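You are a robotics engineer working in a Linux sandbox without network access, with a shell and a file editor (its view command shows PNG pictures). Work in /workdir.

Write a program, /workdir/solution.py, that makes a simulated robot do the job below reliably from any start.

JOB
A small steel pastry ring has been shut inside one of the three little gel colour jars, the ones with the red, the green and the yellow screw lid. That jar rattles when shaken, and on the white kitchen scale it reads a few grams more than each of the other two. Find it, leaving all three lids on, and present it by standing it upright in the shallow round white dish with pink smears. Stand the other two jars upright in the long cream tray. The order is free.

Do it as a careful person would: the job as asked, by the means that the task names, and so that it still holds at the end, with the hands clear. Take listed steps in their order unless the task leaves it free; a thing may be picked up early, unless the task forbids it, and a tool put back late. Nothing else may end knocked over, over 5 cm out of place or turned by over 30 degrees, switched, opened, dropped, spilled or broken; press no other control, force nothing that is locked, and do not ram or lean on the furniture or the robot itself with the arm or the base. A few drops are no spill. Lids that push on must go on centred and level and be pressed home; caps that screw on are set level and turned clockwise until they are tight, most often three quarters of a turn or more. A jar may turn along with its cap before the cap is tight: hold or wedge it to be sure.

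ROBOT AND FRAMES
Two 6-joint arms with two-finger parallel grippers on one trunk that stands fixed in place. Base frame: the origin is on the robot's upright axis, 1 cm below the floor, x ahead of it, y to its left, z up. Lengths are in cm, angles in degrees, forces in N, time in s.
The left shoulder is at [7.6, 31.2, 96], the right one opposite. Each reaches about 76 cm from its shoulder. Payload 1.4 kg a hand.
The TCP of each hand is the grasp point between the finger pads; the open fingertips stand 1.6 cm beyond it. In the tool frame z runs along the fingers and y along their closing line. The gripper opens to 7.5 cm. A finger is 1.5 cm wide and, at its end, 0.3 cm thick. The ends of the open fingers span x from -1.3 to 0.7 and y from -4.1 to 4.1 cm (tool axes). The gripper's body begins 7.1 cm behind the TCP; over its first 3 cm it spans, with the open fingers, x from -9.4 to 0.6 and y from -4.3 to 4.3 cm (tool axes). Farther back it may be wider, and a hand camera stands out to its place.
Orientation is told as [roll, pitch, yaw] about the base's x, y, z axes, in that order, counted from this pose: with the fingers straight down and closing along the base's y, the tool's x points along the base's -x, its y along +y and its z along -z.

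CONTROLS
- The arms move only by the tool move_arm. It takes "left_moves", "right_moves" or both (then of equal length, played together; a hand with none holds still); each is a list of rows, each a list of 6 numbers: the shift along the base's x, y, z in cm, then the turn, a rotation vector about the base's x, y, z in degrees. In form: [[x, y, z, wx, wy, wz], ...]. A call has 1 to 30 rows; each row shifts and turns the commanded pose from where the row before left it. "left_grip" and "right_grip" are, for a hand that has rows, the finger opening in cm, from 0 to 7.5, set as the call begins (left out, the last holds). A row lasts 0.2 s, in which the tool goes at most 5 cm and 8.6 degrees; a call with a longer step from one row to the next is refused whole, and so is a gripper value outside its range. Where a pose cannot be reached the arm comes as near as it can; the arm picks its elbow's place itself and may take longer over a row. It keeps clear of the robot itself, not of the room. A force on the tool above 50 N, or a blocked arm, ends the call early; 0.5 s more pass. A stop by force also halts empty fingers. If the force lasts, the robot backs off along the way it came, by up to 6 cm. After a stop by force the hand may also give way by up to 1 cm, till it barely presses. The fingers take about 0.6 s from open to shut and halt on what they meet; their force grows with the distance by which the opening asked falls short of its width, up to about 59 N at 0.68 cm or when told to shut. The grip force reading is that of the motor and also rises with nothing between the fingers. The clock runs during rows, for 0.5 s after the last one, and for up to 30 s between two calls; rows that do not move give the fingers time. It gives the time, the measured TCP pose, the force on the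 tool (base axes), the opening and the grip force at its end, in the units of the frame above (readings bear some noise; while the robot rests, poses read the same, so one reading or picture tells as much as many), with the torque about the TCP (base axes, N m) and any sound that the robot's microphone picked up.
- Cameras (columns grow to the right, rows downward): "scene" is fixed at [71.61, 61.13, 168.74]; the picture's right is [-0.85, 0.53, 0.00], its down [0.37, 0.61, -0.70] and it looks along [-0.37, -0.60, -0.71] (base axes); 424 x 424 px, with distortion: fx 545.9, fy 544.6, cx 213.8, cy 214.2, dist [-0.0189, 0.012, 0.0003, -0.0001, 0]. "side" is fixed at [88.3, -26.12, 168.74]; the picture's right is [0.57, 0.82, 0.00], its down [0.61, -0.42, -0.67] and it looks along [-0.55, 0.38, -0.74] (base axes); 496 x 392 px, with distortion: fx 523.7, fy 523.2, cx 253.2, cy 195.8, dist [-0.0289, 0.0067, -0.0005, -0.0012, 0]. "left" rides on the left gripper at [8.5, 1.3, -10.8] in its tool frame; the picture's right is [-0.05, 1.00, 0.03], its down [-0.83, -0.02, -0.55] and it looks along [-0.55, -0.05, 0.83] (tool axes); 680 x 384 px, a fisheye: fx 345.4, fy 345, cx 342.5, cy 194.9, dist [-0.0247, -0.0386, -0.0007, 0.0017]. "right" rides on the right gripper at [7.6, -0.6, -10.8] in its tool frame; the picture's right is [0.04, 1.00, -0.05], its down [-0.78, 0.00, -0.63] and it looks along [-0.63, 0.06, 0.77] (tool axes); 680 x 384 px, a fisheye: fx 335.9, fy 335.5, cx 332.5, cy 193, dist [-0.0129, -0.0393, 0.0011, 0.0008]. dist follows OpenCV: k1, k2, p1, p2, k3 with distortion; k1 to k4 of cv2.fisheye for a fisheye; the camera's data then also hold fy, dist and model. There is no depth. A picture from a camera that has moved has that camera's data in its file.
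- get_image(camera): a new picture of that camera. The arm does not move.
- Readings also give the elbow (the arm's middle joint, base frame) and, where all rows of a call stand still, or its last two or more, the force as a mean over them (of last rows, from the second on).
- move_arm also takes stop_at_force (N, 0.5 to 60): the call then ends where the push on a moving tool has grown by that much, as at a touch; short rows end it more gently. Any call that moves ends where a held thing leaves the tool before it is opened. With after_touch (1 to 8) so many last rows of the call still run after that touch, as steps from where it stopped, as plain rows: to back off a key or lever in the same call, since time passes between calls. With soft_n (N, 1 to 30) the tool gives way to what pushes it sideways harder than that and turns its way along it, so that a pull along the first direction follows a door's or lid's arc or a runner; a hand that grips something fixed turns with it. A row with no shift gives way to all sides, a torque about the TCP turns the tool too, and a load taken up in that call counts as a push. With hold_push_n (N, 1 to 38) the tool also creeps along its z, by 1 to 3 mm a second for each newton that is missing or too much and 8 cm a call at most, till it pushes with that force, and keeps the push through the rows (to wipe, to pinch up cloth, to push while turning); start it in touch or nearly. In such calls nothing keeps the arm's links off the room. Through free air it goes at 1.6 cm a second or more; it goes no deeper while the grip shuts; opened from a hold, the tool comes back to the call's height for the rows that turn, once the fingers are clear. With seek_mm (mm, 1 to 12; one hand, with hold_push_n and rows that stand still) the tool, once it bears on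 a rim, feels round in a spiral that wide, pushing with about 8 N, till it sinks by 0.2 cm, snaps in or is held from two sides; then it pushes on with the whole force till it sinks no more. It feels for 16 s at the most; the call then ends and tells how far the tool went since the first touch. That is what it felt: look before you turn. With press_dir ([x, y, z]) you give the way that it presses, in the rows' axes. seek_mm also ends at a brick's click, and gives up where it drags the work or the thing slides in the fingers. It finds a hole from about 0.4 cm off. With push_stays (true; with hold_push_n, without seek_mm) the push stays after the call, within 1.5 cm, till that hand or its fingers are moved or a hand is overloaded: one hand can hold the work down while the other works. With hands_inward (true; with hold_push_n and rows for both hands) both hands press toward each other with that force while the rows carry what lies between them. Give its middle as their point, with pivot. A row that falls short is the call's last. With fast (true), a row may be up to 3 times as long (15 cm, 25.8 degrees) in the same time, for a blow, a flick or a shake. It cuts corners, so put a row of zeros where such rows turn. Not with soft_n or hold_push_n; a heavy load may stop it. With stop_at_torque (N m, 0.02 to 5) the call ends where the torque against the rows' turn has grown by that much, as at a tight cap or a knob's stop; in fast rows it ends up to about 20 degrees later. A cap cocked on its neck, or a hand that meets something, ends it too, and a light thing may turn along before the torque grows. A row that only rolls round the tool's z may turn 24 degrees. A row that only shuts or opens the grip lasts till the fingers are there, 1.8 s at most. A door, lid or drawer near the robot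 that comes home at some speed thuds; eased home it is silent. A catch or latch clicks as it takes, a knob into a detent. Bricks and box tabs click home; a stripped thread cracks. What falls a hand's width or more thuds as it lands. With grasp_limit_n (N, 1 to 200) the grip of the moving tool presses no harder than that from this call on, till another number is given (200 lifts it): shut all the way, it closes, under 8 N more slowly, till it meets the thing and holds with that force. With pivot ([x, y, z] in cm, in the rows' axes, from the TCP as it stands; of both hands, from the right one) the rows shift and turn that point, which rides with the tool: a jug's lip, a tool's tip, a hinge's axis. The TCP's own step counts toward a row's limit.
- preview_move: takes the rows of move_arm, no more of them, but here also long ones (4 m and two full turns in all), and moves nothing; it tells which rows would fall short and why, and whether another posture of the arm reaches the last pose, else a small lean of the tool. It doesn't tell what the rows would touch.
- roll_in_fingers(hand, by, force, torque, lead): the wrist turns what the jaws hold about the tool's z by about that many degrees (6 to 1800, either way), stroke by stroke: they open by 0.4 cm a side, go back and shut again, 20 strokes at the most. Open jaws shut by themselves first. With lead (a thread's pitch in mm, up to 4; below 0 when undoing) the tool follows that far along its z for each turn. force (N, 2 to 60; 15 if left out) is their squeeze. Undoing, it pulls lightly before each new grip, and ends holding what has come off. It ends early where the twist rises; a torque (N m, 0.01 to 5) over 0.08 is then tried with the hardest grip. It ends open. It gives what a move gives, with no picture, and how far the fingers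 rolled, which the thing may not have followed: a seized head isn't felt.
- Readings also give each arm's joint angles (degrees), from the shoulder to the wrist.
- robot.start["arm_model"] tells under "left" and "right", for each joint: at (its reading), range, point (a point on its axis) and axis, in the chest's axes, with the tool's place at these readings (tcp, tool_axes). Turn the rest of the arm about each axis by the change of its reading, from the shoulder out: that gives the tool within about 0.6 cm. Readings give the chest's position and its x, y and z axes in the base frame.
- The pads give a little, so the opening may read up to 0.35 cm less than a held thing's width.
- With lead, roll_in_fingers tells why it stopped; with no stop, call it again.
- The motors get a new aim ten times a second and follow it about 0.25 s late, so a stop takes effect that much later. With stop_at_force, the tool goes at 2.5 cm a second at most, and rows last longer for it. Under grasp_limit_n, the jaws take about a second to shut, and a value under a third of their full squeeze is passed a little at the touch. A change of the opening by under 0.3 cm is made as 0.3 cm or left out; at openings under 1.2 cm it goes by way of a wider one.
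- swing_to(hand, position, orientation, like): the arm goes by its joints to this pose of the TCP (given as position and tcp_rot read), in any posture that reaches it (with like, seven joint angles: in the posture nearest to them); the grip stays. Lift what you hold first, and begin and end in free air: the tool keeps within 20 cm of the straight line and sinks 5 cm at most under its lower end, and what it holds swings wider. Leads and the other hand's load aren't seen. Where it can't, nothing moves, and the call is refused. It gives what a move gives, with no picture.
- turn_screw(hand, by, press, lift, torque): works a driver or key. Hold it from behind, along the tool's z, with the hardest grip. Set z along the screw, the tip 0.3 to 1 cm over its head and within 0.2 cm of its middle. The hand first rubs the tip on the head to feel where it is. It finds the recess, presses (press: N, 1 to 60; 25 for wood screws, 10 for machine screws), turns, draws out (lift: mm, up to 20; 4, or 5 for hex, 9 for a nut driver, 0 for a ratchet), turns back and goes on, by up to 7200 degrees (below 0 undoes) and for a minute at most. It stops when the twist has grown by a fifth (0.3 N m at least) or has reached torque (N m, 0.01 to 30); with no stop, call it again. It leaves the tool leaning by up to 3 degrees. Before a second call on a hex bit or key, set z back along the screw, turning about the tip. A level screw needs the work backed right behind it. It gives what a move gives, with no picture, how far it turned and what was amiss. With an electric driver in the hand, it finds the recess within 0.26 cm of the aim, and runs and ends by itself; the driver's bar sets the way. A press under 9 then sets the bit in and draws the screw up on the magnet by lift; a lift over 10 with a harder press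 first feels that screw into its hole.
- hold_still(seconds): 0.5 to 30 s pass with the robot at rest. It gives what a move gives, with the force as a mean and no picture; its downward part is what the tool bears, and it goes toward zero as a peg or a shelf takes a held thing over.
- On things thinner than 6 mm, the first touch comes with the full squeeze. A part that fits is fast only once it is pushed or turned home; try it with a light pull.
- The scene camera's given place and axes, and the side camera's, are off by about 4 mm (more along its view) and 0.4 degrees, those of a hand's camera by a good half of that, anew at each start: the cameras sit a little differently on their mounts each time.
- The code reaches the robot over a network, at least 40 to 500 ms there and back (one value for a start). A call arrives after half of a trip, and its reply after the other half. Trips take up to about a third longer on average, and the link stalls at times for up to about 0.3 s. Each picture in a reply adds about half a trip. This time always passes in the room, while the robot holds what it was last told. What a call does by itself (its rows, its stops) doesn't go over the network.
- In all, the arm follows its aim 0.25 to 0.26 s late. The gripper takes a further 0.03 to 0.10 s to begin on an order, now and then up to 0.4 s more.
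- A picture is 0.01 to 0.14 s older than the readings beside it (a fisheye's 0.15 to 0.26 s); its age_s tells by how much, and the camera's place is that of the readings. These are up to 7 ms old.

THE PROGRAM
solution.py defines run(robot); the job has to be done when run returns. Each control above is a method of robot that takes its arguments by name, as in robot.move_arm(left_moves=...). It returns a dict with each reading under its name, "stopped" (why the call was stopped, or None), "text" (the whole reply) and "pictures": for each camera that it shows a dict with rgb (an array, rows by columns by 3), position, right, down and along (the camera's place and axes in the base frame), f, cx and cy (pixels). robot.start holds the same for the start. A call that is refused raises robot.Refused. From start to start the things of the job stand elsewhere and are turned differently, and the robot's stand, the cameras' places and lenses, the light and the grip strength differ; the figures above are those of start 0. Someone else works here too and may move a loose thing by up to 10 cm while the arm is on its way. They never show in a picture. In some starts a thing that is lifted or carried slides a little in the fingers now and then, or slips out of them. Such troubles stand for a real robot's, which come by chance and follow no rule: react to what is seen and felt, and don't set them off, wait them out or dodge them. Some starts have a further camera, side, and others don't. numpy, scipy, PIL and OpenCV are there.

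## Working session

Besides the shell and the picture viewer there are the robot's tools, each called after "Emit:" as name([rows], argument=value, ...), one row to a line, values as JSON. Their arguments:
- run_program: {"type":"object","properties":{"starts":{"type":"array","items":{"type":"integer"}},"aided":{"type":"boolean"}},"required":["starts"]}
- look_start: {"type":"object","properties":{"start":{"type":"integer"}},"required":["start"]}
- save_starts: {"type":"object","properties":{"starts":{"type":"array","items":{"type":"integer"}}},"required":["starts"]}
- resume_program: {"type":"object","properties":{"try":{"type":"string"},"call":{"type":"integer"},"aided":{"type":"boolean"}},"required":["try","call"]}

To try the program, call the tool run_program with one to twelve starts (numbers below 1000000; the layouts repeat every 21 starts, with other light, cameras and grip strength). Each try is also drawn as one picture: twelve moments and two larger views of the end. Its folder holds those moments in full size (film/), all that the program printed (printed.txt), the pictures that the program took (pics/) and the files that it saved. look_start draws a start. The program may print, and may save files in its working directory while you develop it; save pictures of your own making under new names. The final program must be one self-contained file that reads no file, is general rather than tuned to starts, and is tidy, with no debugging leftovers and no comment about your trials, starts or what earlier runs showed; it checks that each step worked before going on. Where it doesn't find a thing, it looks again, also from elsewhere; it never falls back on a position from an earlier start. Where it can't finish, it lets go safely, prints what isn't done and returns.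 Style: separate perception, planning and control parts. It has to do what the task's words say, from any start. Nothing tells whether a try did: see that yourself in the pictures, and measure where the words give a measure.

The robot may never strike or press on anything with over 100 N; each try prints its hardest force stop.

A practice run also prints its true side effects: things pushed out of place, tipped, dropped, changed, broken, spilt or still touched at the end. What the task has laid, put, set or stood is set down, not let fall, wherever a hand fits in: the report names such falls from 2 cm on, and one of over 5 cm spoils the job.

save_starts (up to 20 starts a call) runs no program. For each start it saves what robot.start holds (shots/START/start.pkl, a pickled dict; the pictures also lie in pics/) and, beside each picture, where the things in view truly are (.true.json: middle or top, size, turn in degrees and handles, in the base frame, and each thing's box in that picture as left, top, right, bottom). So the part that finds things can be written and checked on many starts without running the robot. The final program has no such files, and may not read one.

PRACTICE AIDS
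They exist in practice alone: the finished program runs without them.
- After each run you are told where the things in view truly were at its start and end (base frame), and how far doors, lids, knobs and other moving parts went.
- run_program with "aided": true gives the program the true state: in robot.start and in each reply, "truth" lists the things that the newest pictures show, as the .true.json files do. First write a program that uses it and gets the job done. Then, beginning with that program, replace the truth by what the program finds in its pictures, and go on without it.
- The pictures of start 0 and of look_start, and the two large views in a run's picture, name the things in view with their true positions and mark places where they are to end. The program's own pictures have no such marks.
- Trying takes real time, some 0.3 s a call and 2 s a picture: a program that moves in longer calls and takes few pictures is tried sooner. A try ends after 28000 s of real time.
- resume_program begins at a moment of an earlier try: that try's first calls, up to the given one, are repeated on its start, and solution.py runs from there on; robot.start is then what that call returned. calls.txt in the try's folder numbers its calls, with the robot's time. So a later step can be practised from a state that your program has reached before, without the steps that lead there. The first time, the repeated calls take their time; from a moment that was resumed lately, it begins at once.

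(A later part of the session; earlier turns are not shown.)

```bash
cd /workdir/dev; cat src/a_model.py src/c_plan.py
```

```text
"""Find the gel colour jar that hides the ring by weighing the jars, stand it in the dish and the others in the tray.

The file has five parts: the model of the things, perception, planning, control and the job's own logic.
Lengths are in cm and angles in degrees, in the robot's base frame.
"""
from contextlib import suppress
from dataclasses import dataclass, field, replace

import cv2
import numpy as np
from scipy import ndimage, optimize
from scipy.spatial.transform import Rotation

# ======================================================================================================
# Model of the things
# ======================================================================================================

UP = np.array([0.0, 0.0, 1.0])
FINGERS_DOWN = np.diag([-1.0, 1.0, -1.0])
HANDS = ("left", "right")
COLOURS = ("red", "green", "yellow")

JAR_RADIUS = 1.8
JAR_HEIGHT = 4.5
LID_RADIUS = 1.5
LID_LEVEL = 3.9  # where the fingers take the lid, above the jar's foot


class Setback(Exception):
    """A step did not work; the job looks at the counter anew and goes on from what it sees."""


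def unit(v):
    return v / np.linalg.norm(v, axis=-1, keepdims=True)


def heading(azimuth):
    """Level unit vector at this azimuth."""
    a = np.radians(azimuth)
    return np.stack([np.cos(a), np.sin(a), np.zeros_like(a)], axis=-1)


def azimuth_of(v):
    return np.degrees(np.arctan2(v[..., 1], v[..., 0]))


def turn_matrix(turn):
    return Rotation.from_rotvec(turn, degrees=True).as_matrix()


def turn_between(axes_from, axes_to):
    return Rotation.from_matrix(axes_to @ axes_from.T).as_rotvec(degrees=True)


def tool_axes(azimuth, pitch):
    """Tool axes (columns) with a level closing line and the fingers raised by pitch toward azimuth."""
    azimuth, pitch = np.broadcast_arrays(azimuth, np.radians(pitch))
    ahead, sin, cos = heading(azimuth), np.sin(pitch)[..., None], np.cos(pitch)[..., None]
    return np.stack([-cos * ahead - sin * UP, np.cross(UP, ahead), sin * ahead - cos * UP], axis=-1)


@dataclass(frozen=True)
class Pose:
    position: np.ndarray
    axes: np.ndarray

    def shifted(self, shift):
        return Pose(self.position + shift, self.axes)

    def toward(self, other, share):
        return Pose(self.position + share * (other.position - self.position),
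                    turn_matrix(share * turn_between(self.axes, other.axes)) @ self.axes)

    def gap_to(self, other):
        """Distance and angle to another pose."""
        return np.linalg.norm(other.position - self.position), np.linalg.norm(turn_between(self.axes, other.axes))


@dataclass(frozen=True)
class Shape:
    """A low, wide thing whose outline is a rectangle with round corners."""
    half_length: float
    half_width: float
    corner: float
    rim: float  # height of the outline
    floor: float  # height at which a jar stands on it
    wall: float  # width of the raised border


SHAPES = {
    "dish": Shape(4.95, 4.95, 4.95, 1.4, 0.3, 1.6),
    "tray": Shape(10.75, 5.75, 1.0, 1.4, 0.3, 0.8),
    "scale": Shape(11.0, 8.5, 2.0, 1.8, 1.8, 0.5),
}
THINGS = (*COLOURS, *SHAPES)


@dataclass(frozen=True)
class Flat:
    """The dish, the tray or the scale as it stands; yaw is the azimuth of its long side."""
    shape: Shape
    centre: np.ndarray
    yaw: float

    def _axes(self):
        return heading(np.array([self.yaw, self.yaw + 90.0]))[:, :2]

    def to_base(self, local):
        return self.centre + np.asarray(local, float) @ self._axes()

    def to_local(self, points):
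        return (points[..., :2] - self.centre) @ self._axes().T

    def outside_by(self, points):
        """Signed level distance from the outline, negative within it."""
        s = self.shape
        d = np.abs(self.to_local(points)) - [s.half_length - s.corner, s.half_width - s.corner]
        return np.linalg.norm(np.maximum(d, 0), axis=-1) + np.minimum(d.max(axis=-1), 0) - s.corner


@dataclass(frozen=True)
class Jar:
    middle: np.ndarray
    axis: np.ndarray  # from the foot to the lid

    def at_level(self, level):
        return self.middle + (level - JAR_HEIGHT / 2) * self.axis

    @property
    def foot(self):
        return self.at_level(0.0)

    @property
    def lid(self):
        return self.at_level(LID_LEVEL)

    @property
    def tilt(self):
        return np.degrees(np.arccos(np.clip(self.axis[2], -1, 1)))


@dataclass
class World:
    counter: float = None  # height of the counter's top
    jars: dict = field(default_factory=dict)
    flats: dict = field(default_factory=dict)
    bare: np.ndarray = None  # points of the counter with nothing on them

    def flat_under(self, point, margin=0.0):
        """Name of the flat thing that has this point at least margin within its outline, or None."""
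        return next((name for name, flat in self.flats.items() if flat.outside_by(point) < -margin), None)

    def step_at(self, point):
        """How much higher than on the counter a jar stands at this point."""
        name = self.flat_under(point)
        return SHAPES[name].floor if name else 0.0

    def floor_at(self, point):
        return self.counter + self.step_at(point)

    def has(self, name):
        return name in self.jars or name in self.flats

    def place(self, name):
        return self.jars[name].middle[:2] if name in self.jars else self.flats[name].centre

    def joined(self, other, names):
        """This world with the named things as the other one has them."""
        return replace(self, jars={**self.jars, **{n: other.jars[n] for n in names if n in other.jars}},
                       flats={**self.flats, **{n: other.flats[n] for n in names if n in other.flats}})

    def without(self, colour):
        return replace(self, jars={c: jar for c, jar in self.jars.items() if c != colour})


# ======================================================================================================
# Planning
# ======================================================================================================

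OPENING = 5.8  # finger opening on the way to and from a jar
CARRY_HEIGHT = 3.9  # of a carried jar's foot over the counter: above the rims, yet low
PITCHES = np.arange(10.0, 59.0, 2.0)
SWINGS = np.array([0.0, -12.0, 12.0, -25.0, 25.0, -40.0, 40.0, -60.0, 60.0])  # hand's azimuth against the arm's
EXTRA_MOVE_COST = 5.0
CLEAR_RISE, NEAR_RISE = 7.5, 3.5  # heights over a grasp: clear of all things, and close enough to aim


class ArmGeometry:
    """What one arm can reach, the room that its hand takes up, and how far its readings are off."""

    def __init__(self, start, hand):
        model = start["arm_model"][hand]
        points = np.array(model["point"]) + start["chest position"]
        shoulder, elbow, wrist = points[1], points[3], points[4]
        yaw_axis = np.array(model["axis"][5])
        knuckle = points[5] + yaw_axis * ((wrist - points[5]) @ yaw_axis)
        self.base = points[0] * [1, 1, 0]
        self.shoulder = np.array([np.linalg.norm((shoulder - self.base)[:2]), shoulder[2]])
        self.links = [np.linalg.norm(v) for v in (elbow - shoulder, wrist - elbow, knuckle - wrist)]
        self.elbow_straight = model["at"][3] - np.degrees(np.arccos(unit(elbow - shoulder) @ unit(wrist - elbow)))
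        self.tcp_offset = np.array(model["tool_axes"]) @ (np.array(model["tcp"]) + start["chest position"] - knuckle)
        self.ranges = np.array(model["range"])[[1, 3, 4, 5, 6]]
        pose, picture = reported_pose(start, hand), start["pictures"][hand]
        self.lens = pose.axes.T @ (picture["position"] - pose.position)
        self.gaze = pose.axes.T @ picture["along"]
        self.offset, self.skew = np.zeros(3), np.eye(3)  # from reading to truth: in base axes, in tool axes

    def true_pose(self, reading):
        return Pose(reading.position + self.offset, reading.axes @ self.skew)

    def reading_at(self, pose):
        return Pose(pose.position - self.offset, pose.axes @ self.skew.T)

    def azimuth(self, point):
        return azimuth_of(point[..., :2] - self.base[:2])

    def reaches(self, position, axes, spare=1.0):
        """Whether the poses lie within the joints' ranges, with more to spare the larger spare is."""
        upper, fore, last = self.links
        reading = self.reading_at(Pose(position, axes))
        knuckle = reading.position - reading.axes @ self.tcp_offset - self.base
        out = heading(azimuth_of(knuckle))
        tool_x, tool_z = reading.axes[..., 0], reading.axes[..., 2]
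        pitch = np.arctan2((tool_z * out).sum(-1), -tool_z[..., 2])
        yaw = np.arcsin(np.clip((tool_z * np.cross(UP, out)).sum(-1), -1, 1))
        unrolled = -np.cos(pitch)[..., None] * out - np.sin(pitch)[..., None] * UP
        roll = np.arctan2((tool_x * np.cross(tool_z, unrolled)).sum(-1), (tool_x * unrolled).sum(-1))
        ahead = (knuckle * out).sum(-1) - self.shoulder[0] - last * np.sin(pitch)
        above = knuckle[..., 2] - self.shoulder[1] + last * np.cos(pitch)
        span = np.hypot(ahead, above)
        bend = np.arccos(np.clip((span ** 2 - upper ** 2 - fore ** 2) / (2 * upper * fore), -1, 1))
        lean = np.arctan2(ahead, above) - np.arctan2(fore * np.sin(bend), upper + fore * np.cos(bend))
        elbow = bend + np.radians(self.elbow_straight)
        joints = np.degrees(np.stack([lean, elbow, np.pi - pitch - lean - elbow, yaw + np.pi / 2, roll], axis=-1))
        within = (joints > self.ranges[:, 0] + 3 * spare) & (joints < self.ranges[:, 1] - 3 * spare)
        return within.all(axis=-1) & (span < upper + fore - 0.5 * spare)

    def hand_balls(self, opening):
        """Balls (x, y, z, radius in tool axes) that cover the fingers, the gripper's body and the camera."""
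        balls = []
        for side in (-1, 1):
            for x, z, radius in ((0.2, 1.3, 0.3), (-0.6, 1.3, 0.3), (0.2, 0.2, 0.45), (-1.3, 0.2, 0.4),
                                 (0.0, -1.2, 0.7), (-2.2, -1.2, 0.5), (-0.3, -2.8, 1.0), (-3.6, -2.8, 0.7),
                                 (-0.6, -4.6, 1.35), (-6.0, -4.6, 0.9)):
                balls.append([x, side * (opening / 2 + radius), z, radius])
            balls += [[-8.4, side * y, -8.1, 1.3] for y in (1.1, 3.3)]
        camera = self.lens - 1.1 * self.gaze
        balls += [[*camera, 1.7], [*(camera - [2.5, 0, 0]), 0.8], [-10.0, 0.0, -16.5, 3.5]]
        return np.array(balls)


def reported_pose(reply, hand):
    turn = Rotation.from_euler("xyz", reply[hand + "_tcp_rot"], degrees=True).as_matrix()
    return Pose(np.array(reply[hand + "_position"], float), turn @ FINGERS_DOWN)


def free_room(world, points):
    """Distance from each point to the nearest known thing, the counter included."""
    height = points[..., 2] - world.counter
    room = height
    for flat in world.flats.values():
        s, outside = flat.shape, flat.outside_by(points)
        off_wall = np.maximum(np.abs(outside + s.wall / 2) - s.wall / 2, 0)
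        room = np.minimum(room, np.hypot(off_wall, np.maximum(height - s.rim, 0)))
        room = np.minimum(room, np.hypot(np.maximum(outside, 0), np.maximum(height - s.floor, 0)))
    for jar in world.jars.values():
        along = (points - jar.middle) @ jar.axis
        across = np.linalg.norm(points - jar.middle - along[..., None] * jar.axis, axis=-1)
        radius = np.where(along > 0.2, LID_RADIUS, JAR_RADIUS)
        room = np.minimum(room, np.hypot(np.maximum(across - radius, 0), np.maximum(np.abs(along) - JAR_HEIGHT / 2, 0)))
    return room


def stand_off(geometry, position, rise):
    """A point on the hand's way to and from a grasp: higher by rise, and nearer to the arm's base."""
    return position + rise * (UP - 0.6 * heading(geometry.azimuth(position)))


def pose_costs(geometry, world, position, axes, opening=OPENING):
    """How awkward it is to take or leave a jar with the TCP at position, for each of the tool axes."""
    balls = geometry.hand_balls(opening)
    offsets = np.swapaxes(axes @ balls[:, :3].T, -1, -2)
    lifted = position + (CARRY_HEIGHT + 0.5 - world.step_at(position)) * UP
    way = [stand_off(geometry, position, rise) for rise in (0.0, NEAR_RISE / 2, NEAR_RISE)]
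    room = np.min([(free_room(world, p + offsets) - balls[:, 3]).min(axis=-1) for p in way], axis=0)
    reached = [np.all([geometry.reaches(p, axes, spare) for p in (way[0], way[-1], lifted)], axis=0)
               for spare in (0.8, 1.6, 2.6)]
    cost = 12.0 * np.maximum(1.3 - room, 0) ** 2 + 2.0 * ~reached[1] + 0.7 * ~reached[2]
    return np.where(reached[0] & (room > 0.15), cost, np.inf)


def upright_costs(geometry, world, spot, pitches=PITCHES):
    """For a jar that stands at spot: the least cost at each pitch, and the hand's azimuth that gives it."""
    position = np.append(spot[:2], world.floor_at(spot) + LID_LEVEL)
    azimuths = geometry.azimuth(position) + SWINGS
    cost = pose_costs(geometry, world, position, tool_axes(azimuths, pitches[:, None]))
    cost = cost + (SWINGS / 45.0) ** 2 + (np.maximum(pitches[:, None] - 15.0, 0) / 25.0) ** 2
    return cost.min(axis=1), azimuths[cost.argmin(axis=1)]


def keeps_apart(world, spot, distance):
    return all(np.linalg.norm(spot[:2] - jar.middle[:2]) > distance for jar in world.jars.values())


def spots_on(world, name):
    """Free places for a jar on a flat thing, each with a cost that grows away from the best ones."""
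    flat = world.flats[name]
    if name == "dish":
        local = [((0.0, 0.0), 0.0)]
    elif name == "tray":
        local = [((s, 0.0), ((abs(s) - 4.5) / 1.8) ** 2) for s in np.arange(-6.0, 6.1, 1.5)]
    else:
        local = [((s, t), (s * s + t * t) / 16.0) for s in (-3.5, 0.0, 3.5) for t in (-3.5, 0.0, 3.5)]
    return [(flat.to_base(p), cost) for p, cost in local if keeps_apart(world, flat.to_base(p), 5.5)]


def spots_on_counter(world):
    """Bare places on the counter where a jar can wait, with a cost for being near to other things."""
    room = np.min([flat.outside_by(world.bare) for flat in world.flats.values()]
                  + [np.linalg.norm(world.bare - jar.middle[:2], axis=1) - 4.0 for jar in world.jars.values()], axis=0)
    return [(spot, max(4.5 - r, 0) ** 2) for spot, r in zip(world.bare, room) if r > JAR_RADIUS + 1.2]


@dataclass(frozen=True)
class Move:
    """One hand takes a jar and stands it on the flat thing named by goal, or at spot on the counter."""
    cost: float
    hand: str
    axes: np.ndarray
    goal: str
    spot: np.ndarray


def plan_move(geometries, world, colour, goal):
    """The next move that brings a jar toward its goal: straight there, or to where a new grasp gets it there."""
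    others = world.without(colour)

    def costs_at(spot):
        return {hand: upright_costs(geometries[hand], others, spot) for hand in HANDS}

    def best_move(taking, leaving, name):
        moves = []
        for spot, spot_cost, costs in leaving:
            for hand in HANDS:
                total = taking[hand][0] + costs[hand][0] + spot_cost
                k = total.argmin()
                moves.append(Move(total[k], hand, tool_axes(taking[hand][1][k], PITCHES[k]), name, spot))
        return min(moves, key=lambda move: move.cost, default=Move(np.inf, None, None, name, None))

    here = costs_at(world.jars[colour].middle)
    ends = [(spot, cost, costs_at(spot)) for spot, cost in spots_on(others, goal)] if goal else []
    best = best_move(here, ends, goal)
    if best.cost > EXTRA_MOVE_COST:
        for spot, cost in spots_on_counter(others):
            stop = costs_at(spot)
            first = best_move(here, [(spot, cost, stop)], None)
            total = first.cost + (EXTRA_MOVE_COST + best_move(stop, ends, goal).cost if goal else 0.0)
            if total < best.cost:
                best = replace(first, cost=total)
    return best if np.isfinite(best.cost) else None


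def plan_release(geometry, world, spots, pitch):
    """The best of the spots for a jar that is held at this pitch, with the tool axes there; None if none will do."""
    options = []
    for spot, spot_cost in spots:
        cost, azimuth = upright_costs(geometry, world, spot, np.array([pitch]))
        options.append((cost[0] + spot_cost, spot, tool_axes(azimuth[0], pitch)))
    best = min(options, key=lambda option: option[0], default=(np.inf,))
    return best[1:] if np.isfinite(best[0]) else None


def plan_carry(geometry, world, begin, end):
    """Poses from begin to end, by way of one more if that keeps the hand and its jar off the other jars."""
    balls = geometry.hand_balls(2 * LID_RADIUS)
    shares = np.linspace(0.0, 1.0, 25)
    axes = np.array([begin.toward(end, share).axes for share in shares])
    offsets = np.swapaxes(axes @ balls[:, :3].T, -1, -2)
    halfway = begin.toward(end, 0.5)

    def cost(via):
        corners = np.array([begin.position, via.position, end.position])
        way = np.column_stack([np.interp(shares, [0.0, 0.5, 1.0], c) for c in corners.T])
        tight = np.maximum(1.5 - (free_room(world, way[:, None] + offsets) - balls[:, 3]).min(axis=1), 0)
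        for jar in world.jars.values():
            gap = np.linalg.norm(way[:, :2] - jar.middle[:2], axis=1) - 2 * JAR_RADIUS
            tight = np.maximum(tight, 2.5 - gap)
        length = np.linalg.norm(np.diff(corners, axis=0), axis=1)
        return (length.sum() + 0.2 * np.ptp(length) + 30.0 * tight.max() ** 2 + 3.0 * (tight ** 2).sum()
                + 200.0 * (~geometry.reaches(way, axes, 0.5)).sum())

    steps = np.arange(-16.0, 16.1, 2.0)
    return [min((halfway.shifted([x, y, 0.0]) for x in steps for y in steps), key=cost), end]


def within_reach(geometry, pose, spare=1.0):
    """The pose, with the fingers raised outward as far as the arm needs to get there."""
    across = np.cross(heading(geometry.azimuth(pose.position)), UP)
    for angle in np.arange(0.0, 60.0, 1.0):
        axes = turn_matrix(angle * across) @ pose.axes
        if geometry.reaches(pose.position, axes, spare):
            return Pose(pose.position, axes)
    raise Setback("a place is out of the arm's reach")


LOOKOUTS = ((21.0, 6.0, 15.0, 14.0, 31.0), (24.0, 8.0, 21.0, 35.0, 22.0), (22.0, -6.0, 22.0, 0.0, 18.0),
            (36.0, 8.0, 18.0, 50.0, 28.0))  # ahead of the arm's base, aside, above its shoulder, turned inward, pitch


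def lookout_pose(geometry, ahead, aside, rise, inward, pitch):
    """A pose beside the work from which the hand's camera overlooks the counter, however it sits on its bracket."""
    side = np.sign(geometry.base[1])
    gaze = tool_axes(0.0, pitch) @ geometry.gaze
    over_tcp = np.degrees(np.arctan2(-geometry.gaze[0], geometry.gaze[2]) - np.arctan2(geometry.lens[0], -geometry.lens[2]))
    axes = tool_axes(-side * inward - azimuth_of(gaze), pitch - 0.6 * over_tcp)
    return within_reach(geometry, Pose(geometry.base + [ahead, aside * side, geometry.shoulder[1] + rise], axes), 1.5)


def reading_poses(geometry, point):
    """Poses from which the hand's camera sees a point at close range past the fingers, each from another side."""
    poses = []
    for aside, swing in ((6.0, 0.0), (0.0, 0.0), (-6.0, 0.0), (5.0, 30.0), (-5.0, -30.0), (11.0, 0.0), (-11.0, 0.0)):
        axes = tool_axes(geometry.azimuth(point) + swing, np.arange(0.0, 36.0, 3.0))
        positions = point - axes @ [0.0, aside, 10.5]
        poses += [Pose(positions[k], axes[k]) for k in np.flatnonzero(geometry.reaches(positions, axes, 1.5))[:1]]
    return poses


def stands_on(world, colour, name):
    """Whether the jar stands upright on the floor of this flat thing."""
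    jar, flat = world.jars[colour], world.flats[name]
    return jar.tilt < 10.0 and flat.outside_by(jar.middle) < -(flat.shape.wall + JAR_RADIUS - 0.4)


def heavy_jar(weights):
    """The colour of the jar with the ring, as far as the weights so far tell; else None."""
    ranked = sorted(weights, key=weights.get, reverse=True)
    lead = weights[ranked[0]] - weights[ranked[1]] if len(ranked) > 1 else 0
    return ranked[0] if lead >= (1 if len(ranked) == len(COLOURS) else 4) else None


def next_errand(world, weights):
    """What comes next: (colour, "read"), (colour, the flat thing to stand it on, or None for the counter), or None."""
    heavy = heavy_jar(weights)
    on = {name: [c for c in COLOURS if world.flats[name].outside_by(world.jars[c].middle) < 1.0] for name in SHAPES}
    unweighed = [colour for colour in COLOURS if colour not in weights]
    if len(on["scale"]) == 1 and on["scale"][0] in unweighed:
        return on["scale"][0], "read" if stands_on(world, on["scale"][0], "scale") else "scale"
    if heavy and not stands_on(world, heavy, "dish"):
        intruders = [colour for colour in on["dish"] if colour != heavy]
        return (intruders[0], None) if intruders else (heavy, "dish")
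    if on["scale"]:
        colour = max(on["scale"], key=lambda c: c in weights)
        return colour, "tray" if colour in weights else None
    if unweighed:
        return min(unweighed, key=lambda c: world.flats["scale"].outside_by(world.jars[c].middle)), "scale"
    return next(((colour, "tray") for colour in COLOURS if colour != heavy and not stands_on(world, colour, "tray")), None)
```

```bash
cd /workdir/dev; cat src/d_ctl.py src/e_job.py; cat harness.py
```

```text
# ======================================================================================================
# Control
# ======================================================================================================

GRIP_FORCE = 30.0
ROW_TIME = 0.2
FREE_SPEED, CARRY_SPEED, NEAR_SPEED = 18.0, 8.0, 5.0  # cm a second


def steps_between(begin, poses, speed):
    """Poses one row apart on the straight lines from begin through the poses."""
    for end in poses:
        distance, angle = begin.gap_to(end)
        count = int(np.ceil(max(distance / (speed * ROW_TIME), angle / min(0.5 * speed, 6.0), 1)))
        yield from [begin.toward(end, (k + 1) / count) for k in range(count)]
        begin = end


class Arm:
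    """Moves one arm to true poses in the base frame and keeps its newest readings."""

    def __init__(self, robot, hand):
        self.robot, self.hand, self.reply = robot, hand, robot.start
        self.geometry = ArmGeometry(robot.start, hand)
        self._commanded = self.reading

    @property
    def reading(self):
        return reported_pose(self.reply, self.hand)

    @property
    def pose(self):
        return self.geometry.true_pose(self.reading)

    @property
    def command(self):
        return self.geometry.true_pose(self._commanded)

    @property
    def opening(self):
        return self.reply[self.hand + "_opening"]

    @property
    def holds_jar(self):
        return 2.0 < self.opening < 2 * JAR_RADIUS + 0.4 and self.reply[self.hand + "_gripper_force"] > 5.0

    def _send(self, rows, **options):
        try:
            self.reply = self.robot.move_arm(**{self.hand + "_moves": np.asarray(rows, float).tolist()}, **options)
        except self.robot.Refused as refusal:
            raise Setback(f"the {self.hand} arm refused a move ({refusal})") from refusal

    def grip(self, opening):
        self._send(np.zeros((1, 6)), grasp_limit_n=GRIP_FORCE, **{self.hand + "_grip": opening})
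        if self.reply["stopped"]:
            self._commanded = self.reading

    def follow(self, poses, speed, spare=0.15):
        """Goes through the poses on straight lines; the fingers rise a little wherever the wrist needs it."""
        steps = [within_reach(self.geometry, step, spare) for step in steps_between(self.command, poses, speed)]
        steps = [self._commanded, *steps_between(self._commanded, map(self.geometry.reading_at, steps), 1.2 * speed)]
        rows = [np.append(b.position - a.position, turn_between(a.axes, b.axes)) for a, b in zip(steps, steps[1:])]
        for first in range(0, len(rows), 30):
            self._send(rows[first:first + 30])
            self._commanded = steps[min(first + 30, len(rows))]
            distance, angle = self._commanded.gap_to(self.reading)
            if self.reply["stopped"] or "out of reach" in self.reply["text"] or distance > 3.0 or angle > 8.0:
                self._commanded = self.reading
                raise Setback(f"the {self.hand} arm stopped short ({self.reply['stopped'] or 'pose not reached'})")

    def travel(self, pose):
        self.follow([pose], FREE_SPEED, spare=0.6)

    def settle(self, pose, tolerance, axes=(1, 1, 1)):
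        """Takes out what the joints' friction has left between the hand and the pose, along the chosen base axes."""
        for _ in range(3):
            now = self.pose
            miss = (pose.position - now.position) * axes
            aim = Pose(self.command.position + miss, pose.axes @ now.axes.T @ self.command.axes)
            if (np.linalg.norm(miss) < tolerance and now.gap_to(pose)[1] < 1.5) or aim.gap_to(pose)[0] > 2.0:
                return
            self.follow([aim], NEAR_SPEED)

    def carry(self, poses):
        """Goes through the poses at the height of the last one, in short stretches that each make up for the sag."""
        height = poses[-1].position[2]
        steps = list(steps_between(self.command, poses, CARRY_SPEED))
        for first in range(0, len(steps), 3):
            sag = np.clip(self.command.position[2] - self.pose.position[2], 0.0, 1.6)
            self.follow([step.shifted((height + sag - step.position[2]) * UP) for step in steps[first:first + 3]],
                        1.5 * CARRY_SPEED)
            if not self.holds_jar:
                raise Setback("the jar slipped out of the fingers")

    def lower_to_touch(self, lowest):
        """Goes down in small steps until the hand no longer follows; False if it gets below lowest first."""
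        step, lag = 0.35, 0.0
        while self.pose.position[2] > lowest:
            before = self.pose.position[2]
            self.follow([self.command.shifted(-step * UP)], NEAR_SPEED)
            sunk = before - self.pose.position[2]
            lag = lag + step - sunk if sunk < 0.7 * step else 0.0
            if lag > 0.5:
                return True
        return False


# ======================================================================================================
# The job
# ======================================================================================================

MOST_ERRANDS = 45
MOST_SETBACKS = 16


class Job:
    """Looks, runs one errand, and looks again, until the pictures show the job as done."""

    def __init__(self, robot):
        self.robot = robot
        self.arms = {hand: Arm(robot, hand) for hand in HANDS}
        self.geometries = {hand: arm.geometry for hand, arm in self.arms.items()}
        self.world = World()
        self.weights = {}

    # ---- Looking ----

    def view(self, camera):
        picture = self.robot.get_image(camera=camera)["pictures"][camera]
        arm = self.arms.get(camera)
        return make_view(camera, picture, arm.reading, arm.opening) if arm else make_view(camera, picture)

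    def close_view(self, arm):
        return self.view(arm.hand).corrected(turn_between(arm.reading.axes, arm.pose.axes), arm.geometry.offset)

    def look_over_counter(self):
        """Finds all things with both hands out of the way, from further lookouts if the first doesn't show them all."""
        found = set()
        for lookout in LOOKOUTS:
            for arm in self.arms.values():
                self.withdraw(arm, lookout)
            views = {camera: self.view(camera) for camera in self.robot.start["pictures"]}
            seen, aligned = survey(views, self.world, COLOURS)
            if not seen.jars:
                continue
            for hand, arm in self.arms.items():
                correction = aligned[hand].pose.axes @ views[hand].pose.axes.T
                arm.geometry.skew = turn_matrix(turn_between(np.eye(3), correction) @ arm.reading.axes)
            self.world = replace(self.world.joined(seen, THINGS), counter=seen.counter, bare=seen.bare)
            found.update(filter(seen.has, THINGS))
            if len(found) == len(THINGS):
                return
        raise Setback("not found: " + ", ".join(name for name in THINGS if name not in found))

    def watch(self, arm, colours):
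        """Looks with all cameras but the working hand's. Returns the things that they see, and those that have moved."""
        views = {camera: self.view(camera) for camera in self.robot.start["pictures"] if camera != arm.hand}
        seen, _ = survey(views, self.world, colours)
        shifts = {name: np.linalg.norm(seen.place(name) - self.world.place(name)) for name in filter(seen.has, THINGS)}
        moved = [name for name, shift in shifts.items() if 1.5 < shift < 13.0]
        self.world = self.world.joined(seen, moved)
        return [name for name, shift in shifts.items() if shift < 13.0], moved

    def aim_at_jar(self, arm, colour, doubt):
        """Corrects the hand's readings by where its camera sees the jar. Returns by how much, or None if it doesn't."""
        jar = self.world.jars[colour]
        seen = spot_jar(self.close_view(arm), colour, jar, doubt)
        if seen is None:
            return None
        arm.geometry.offset += jar.middle - seen.middle
        return np.linalg.norm(jar.middle - seen.middle)

    def aim_at_flat(self, arm, view, name):
        """Corrects the hand's readings by where its view shows a flat thing. Returns the rim's pose there, or None."""
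        flat = self.world.flats[name]
        rim = spot_flat(view, flat, self.world.counter)
        if rim is not None:
            arm.geometry.offset += np.append(flat.centre, self.world.counter + flat.shape.rim) - rim.position
        return rim

    # ---- Handling ----

    def withdraw(self, arm, lookout=LOOKOUTS[0]):
        """Takes an empty hand up from among the things, and then to a lookout."""
        if arm.opening < OPENING - 0.5:
            arm.grip(OPENING)
        pose = arm.pose
        if self.world.counter is None:
            arm.travel(pose.shifted(max(arm.geometry.shoulder[1] + 6.0 - pose.position[2], 0.0) * UP))
        else:
            rise = self.world.floor_at(pose.position) + LID_LEVEL + CLEAR_RISE - pose.position[2]
            if rise > 1.0:
                arm.follow([Pose(stand_off(arm.geometry, pose.position, rise), pose.axes)], CARRY_SPEED)
        goal = lookout_pose(arm.geometry, *lookout)
        distance, angle = arm.command.gap_to(goal)
        if distance > 2.0 or angle > 6.0:
            arm.travel(goal)

    def plan(self, colour, goal):
        move = plan_move(self.geometries, self.world, colour, goal)
        if move is None:
            raise Setback(f"no hand can bring the {colour} jar to the {goal or 'counter'}")
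        return move

    def close_in(self, arm, colour, axes, rise, tolerance):
        """Goes to rise over the grasp, and corrects until the hand's camera shows the jar where it should be."""
        goal = Pose(stand_off(arm.geometry, self.world.jars[colour].lid, rise), axes)
        arm.follow([goal], NEAR_SPEED)
        for _ in range(3):
            correction = self.aim_at_jar(arm, colour, 0.8)
            if correction is None:
                raise Setback(f"the {colour} jar is not where it was")
            arm.settle(goal, tolerance)
            if correction < 0.5:
                return

    def pick(self, arm, colour, axes):
        self.close_in(arm, colour, axes, NEAR_RISE, 0.5)
        self.close_in(arm, colour, axes, 0.0, 0.15)
        arm.grip(0.0)
        if not arm.holds_jar:
            raise Setback(f"the fingers missed the {colour} jar")
        lifted = Pose(arm.pose.position + (self.world.counter + CARRY_HEIGHT - self.world.jars[colour].foot[2]) * UP, axes)
        arm.follow([lifted], NEAR_SPEED)

    def hang_of(self, arm, view, colour, hang):
        """Where the held jar's foot is, in tool axes, by the hand's view; hang is where it was."""
        pose = arm.pose
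        seen = spot_jar(view, colour, Jar(pose.position + pose.axes @ hang + JAR_HEIGHT / 2 * UP, UP), 0.5)
        return hang if seen is None else (seen.foot - pose.position) @ pose.axes

    def bring_over(self, arm, colour, move):
        """Carries the held jar over a spot that is free now. Returns the hand's pose with the jar standing there."""
        pitch = np.degrees(np.arccos(-move.axes[2, 2]))
        hang = self.hang_of(arm, self.close_view(arm), colour, -LID_LEVEL * UP @ move.axes)
        others, goal = [c for c in COLOURS if c != colour], move.goal
        self.watch(arm, others)
        for _ in range(4):
            world = self.world.without(colour)
            release = plan_release(arm.geometry, world, spots_on(world, goal), pitch) if goal else None
            if release is None:
                spots = [(spot, cost + np.linalg.norm(spot - move.spot)) for spot, cost in spots_on_counter(world)]
                goal, release = None, plan_release(arm.geometry, world, spots, pitch)
            spot, axes = release or (self.world.place(colour), move.axes)
            over = Pose(np.append(spot, world.counter + CARRY_HEIGHT) - axes @ hang, axes)
            begin = arm.pose.shifted((over.position[2] - arm.pose.position[2]) * UP)
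            arm.settle(begin, 0.4, axes=UP)
            arm.carry(plan_carry(arm.geometry, world, begin, over))
            seen, moved = self.watch(arm, others)
            view = self.close_view(arm)
            hang = self.hang_of(arm, view, colour, hang)
            if not moved and (goal is None or self.aim_at_flat(arm, view, goal) or goal in seen):
                break
            goal = goal if moved else None
        return Pose(np.append(spot, self.world.floor_at(spot)) - axes @ hang, axes)

    def set_down(self, arm, standing):
        above = standing.shifted(1.1 * UP)
        arm.follow([standing.shifted((arm.command.position[2] - standing.position[2] - 0.3) * UP), above], NEAR_SPEED)
        arm.settle(above, 0.3, axes=(1, 1, 0))
        if not arm.lower_to_touch(standing.position[2] - 2.5):
            raise Setback("the jar met nothing to stand on")
        arm.grip(OPENING)

    def shift_jar(self, colour, goal):
        """Makes one move that brings the jar to its goal, or nearer to it."""
        move = self.plan(colour, goal)
        arm = self.arms[move.hand]
        if abs(arm.opening - OPENING) > 0.5:
            arm.grip(OPENING)
        arm.travel(Pose(stand_off(arm.geometry, self.world.jars[colour].lid, CLEAR_RISE), move.axes))
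        _, moved = self.watch(arm, COLOURS)
        if moved:
            raise Setback("moved meanwhile: " + ", ".join(moved))
        self.aim_at_jar(arm, colour, 1.3)
        move = self.plan(colour, goal)
        if move.hand == arm.hand:
            self.pick(arm, colour, move.axes)
            self.set_down(arm, self.bring_over(arm, colour, move))

    def read_scale(self):
        """The grams on the scale's display, once two pictures from different sides agree on them."""
        scale, readings = self.world.flats["scale"], []
        for end in (1, -1):
            display = np.append(scale.to_base([-end * DISPLAY_FROM_CENTRE, 0.0]), self.world.counter + scale.shape.rim)
            arm = min(self.arms.values(), key=lambda arm: np.linalg.norm(arm.geometry.base - display))
            for pose in reading_poses(arm.geometry, display):
                arm.travel(pose)
                view = self.close_view(arm)
                rim = self.aim_at_flat(arm, view, "scale")
                if rim is not None:
                    top = end * rim.axes[:, 0]
                    grams = read_display(view, rim.position - DISPLAY_FROM_CENTRE * top, azimuth_of(top))
                    if grams and grams in readings:
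                        return grams
                    readings.append(grams)
            self.withdraw(arm)
        raise Setback("the scale's display can't be read")

    def let_go(self):
        """Stands down whatever a hand still holds, right where it is."""
        for arm in self.arms.values():
            if arm.holds_jar:
                arm.lower_to_touch(self.world.counter + LID_LEVEL - 2.5)
                arm.grip(OPENING)

    # ---- From start to end ----

    def run_errand(self):
        """Looks at the counter and does what comes next. Returns False if nothing is left to do."""
        self.let_go()
        self.look_over_counter()
        errand = next_errand(self.world, self.weights)
        if errand is None:
            return False
        colour, goal = errand
        if goal == "read":
            self.weights[colour] = self.read_scale()
            print(f"The {colour} jar weighs {self.weights[colour]} g.")
            if len(self.weights) == len(COLOURS) and heavy_jar(self.weights) is None:
                self.weights = {}
                raise Setback("no jar weighs more than both others")
        else:
            self.shift_jar(colour, goal)
        return True

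    def undone(self):
        heavy = heavy_jar(self.weights)
        if heavy is None:
            return "the jar with the ring isn't found, and the jars aren't sorted"
        goals = {colour: "dish" if colour == heavy else "tray" for colour in COLOURS}
        return ", ".join(f"the {colour} jar isn't in the {goal}" for colour, goal in goals.items()
                         if not stands_on(self.world, colour, goal)) or "the last check is missing"

    def run(self):
        setbacks = 0
        for _ in range(MOST_ERRANDS):
            try:
                if not self.run_errand():
                    print(f"Done: the {heavy_jar(self.weights)} jar stands in the dish, the other two in the tray.")
                    return
            except Setback as setback:
                print(f"Setback: {setback}.")
                setbacks += 1
                if setbacks == MOST_SETBACKS:
                    break
        with suppress(Setback):
            self.let_go()
            self.look_over_counter()
        print(f"Not done: {self.undone()}.")


def run(robot):
    Job(robot).run()


# ---------------- DEV HARNESS ----------------
import pickle,builtins,traceback,sys,time
OUT=open('out.txt','w')
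def print(*a):
    builtins.print(*a,file=OUT,flush=True)
LOG=[]
class Rec:
    def __init__(s,robot):
        s.robot=robot;s.start=dict(robot.start);s.Refused=robot.Refused;s.last=robot.start;s.truth={};s.note(robot.start,'start')
        if int(robot.start['pictures']['scene']['f']*10)%2: s.start['pictures']={c:p for c,p in s.start['pictures'].items() if c!='side'}
        print('cams',list(s.start['pictures']))
    def tag(s):
        f=sys._getframe();n=[]
        while f:
            if isinstance(f.f_locals.get('self'),Job) and f.f_code.co_name not in('run','run_errand','view','close_view','<dictcomp>'): n.append(f.f_code.co_name)
            f=f.f_back
        return '/'.join(n[::-1])
    def note(s,r,tag):
        LOG.append((tag,r));js=[]
        for t in r.get('truth',[]):
            if 'centre' in t and t['name'] in('mixing dish','pot tray','kitchen scale'):
                n=t['name'].split()[1]
                if n in s.truth and np.linalg.norm(np.subtract(s.truth[n]['centre'],t['centre']))>0.25: print('  !MOVED',n,s.truth[n]['centre'],t['centre'],tag,s.last['t'],s.last['left_position'],s.last['right_position'])
                s.truth[n]=t
            if t['name']=='gel color jar' and t['centre'] not in [j['centre'] for j in js]: js.append(t)
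        if len(js)==3:
            for c,t in zip(('red','yellow','green'),js):
                o=s.truth.get(c)
                near=min(np.linalg.norm(np.subtract(t['centre'],s.last[h+'_position']))+(9 if s.last[h+'_opening']>4 else 0) for h in HANDS)
                if o and near>4.5 and np.linalg.norm(np.subtract(o['centre'],t['centre']))>0.45: print('  !JAR',c,o['centre'],t['centre'],t['tilt'],tag,s.last['t'],s.last['left_position'],s.last['right_position'])
                s.truth[c]=t
    def move_arm(s,**kw):
        r=s.last=s.robot.move_arm(**kw);s.note(r,s.tag())
        x=[l for l in r['text'].split('\n') if not l.startswith(('t:','left_','right_','chest','left joints allow','right joints allow','taken'))]
        if x: print('  !TEXT',r['t'],s.tag(),x)
        return r
    def get_image(s,camera):
        r=s.robot.get_image(camera=camera);s.note(r,s.tag());return r
def wrap(cls,name,after):
    f=getattr(cls,name)
    def g(self,*a,**k):
        r=f(self,*a,**k)
        try: after(self,r,*a)
        except Exception as e: print('dbg',name,repr(e))
        return r
    setattr(cls,name,g)
def errs(j):
    T=j.robot.truth
    if not T: return ''
    D=np.array([j.world.place(n)-T[n]['centre'][:2] for n in THINGS]);m=np.median(D,axis=0)
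    return 'dz %.1f common %s rel %s tilts %s bare %d'%(j.world.counter-T['dish']['foot_top_z'][0],m.round(1),np.linalg.norm(D-m,axis=1).round(1),[(round(j.world.jars[c].tilt),T[c]['tilt']) for c in COLOURS if T[c]['tilt']>3 or j.world.jars[c].tilt>3],len(j.world.bare))
wrap(Job,'look_over_counter',lambda j,r:print(j.robot.last['t'],'#%d survey'%len(LOG),errs(j)))
wrap(Job,'watch',lambda j,r,a,c:(r[1] or len(r[0])<3+len(c)) and print('   #%d watch unseen'%len(LOG),[n for n in (*c,*SHAPES) if n not in r[0]],'moved',r[1],errs(j) if r[1] else ''))
wrap(Job,'plan',lambda j,m,c,g,*a:print('  plan',c,g,m.hand,m.goal,m.spot.round(1),'cost %.1f pitch %.0f'%(m.cost,np.degrees(np.arccos(-m.axes[2,2])))))
wrap(Job,'aim_at_jar',lambda j,r,a,*k:print('   #%d aim'%len(LOG),r if r is None else round(r,2),a.geometry.offset.round(1)))
wrap(Job,'aim_at_flat',lambda j,r,a,*k:print('   #%d aimflat'%len(LOG),r is not None,a.geometry.offset.round(1)))
wrap(Job,'hang_of',lambda j,r,a,v,c,*k:print('   hang',(a.pose.axes@r).round(1),a.opening,*(('foot %.1f'%(j.robot.truth[c]['foot_top_z'][0]-j.robot.truth['dish']['foot_top_z'][0]),'tilt',j.robot.truth[c]['tilt']) if j.robot.truth else ())))
def touched(a,r,low):
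    T=a.robot.truth
    if T:
        c=min(COLOURS,key=lambda c:np.linalg.norm(T[c]['centre']-a.pose.position));n=min(SHAPES,key=lambda n:np.linalg.norm(np.subtract(T[c]['centre'],T[n]['centre'])))
        f=Flat(SHAPES[n],np.array(T[n]['centre'][:2]),T[n]['yaw']+(90 if n=='scale' else 0))
        print('   touch',r,'%.1f'%(a.pose.position[2]-low-2.5),c,n,f.to_local(np.array(T[c]['centre'])).round(1),'foot %.1f'%(T[c]['foot_top_z'][0]-T['dish']['foot_top_z'][0]),'tilt',T[c]['tilt'],a.opening)
wrap(Arm,'lower_to_touch',touched)
def run(robot):
    t0=time.time()
    try: Job(Rec(robot)).run()
    except Exception: print('!CRASH',traceback.format_exc())
    finally:
        print('real time %.0f calls %d'%(time.time()-t0,len(LOG)))
        for tag,r in LOG:
            for p in r['pictures'].values(): p['rgb']=cv2.imencode('.png',p['rgb'])[1]
        pickle.dump(LOG,open('log.pkl','wb'))
```

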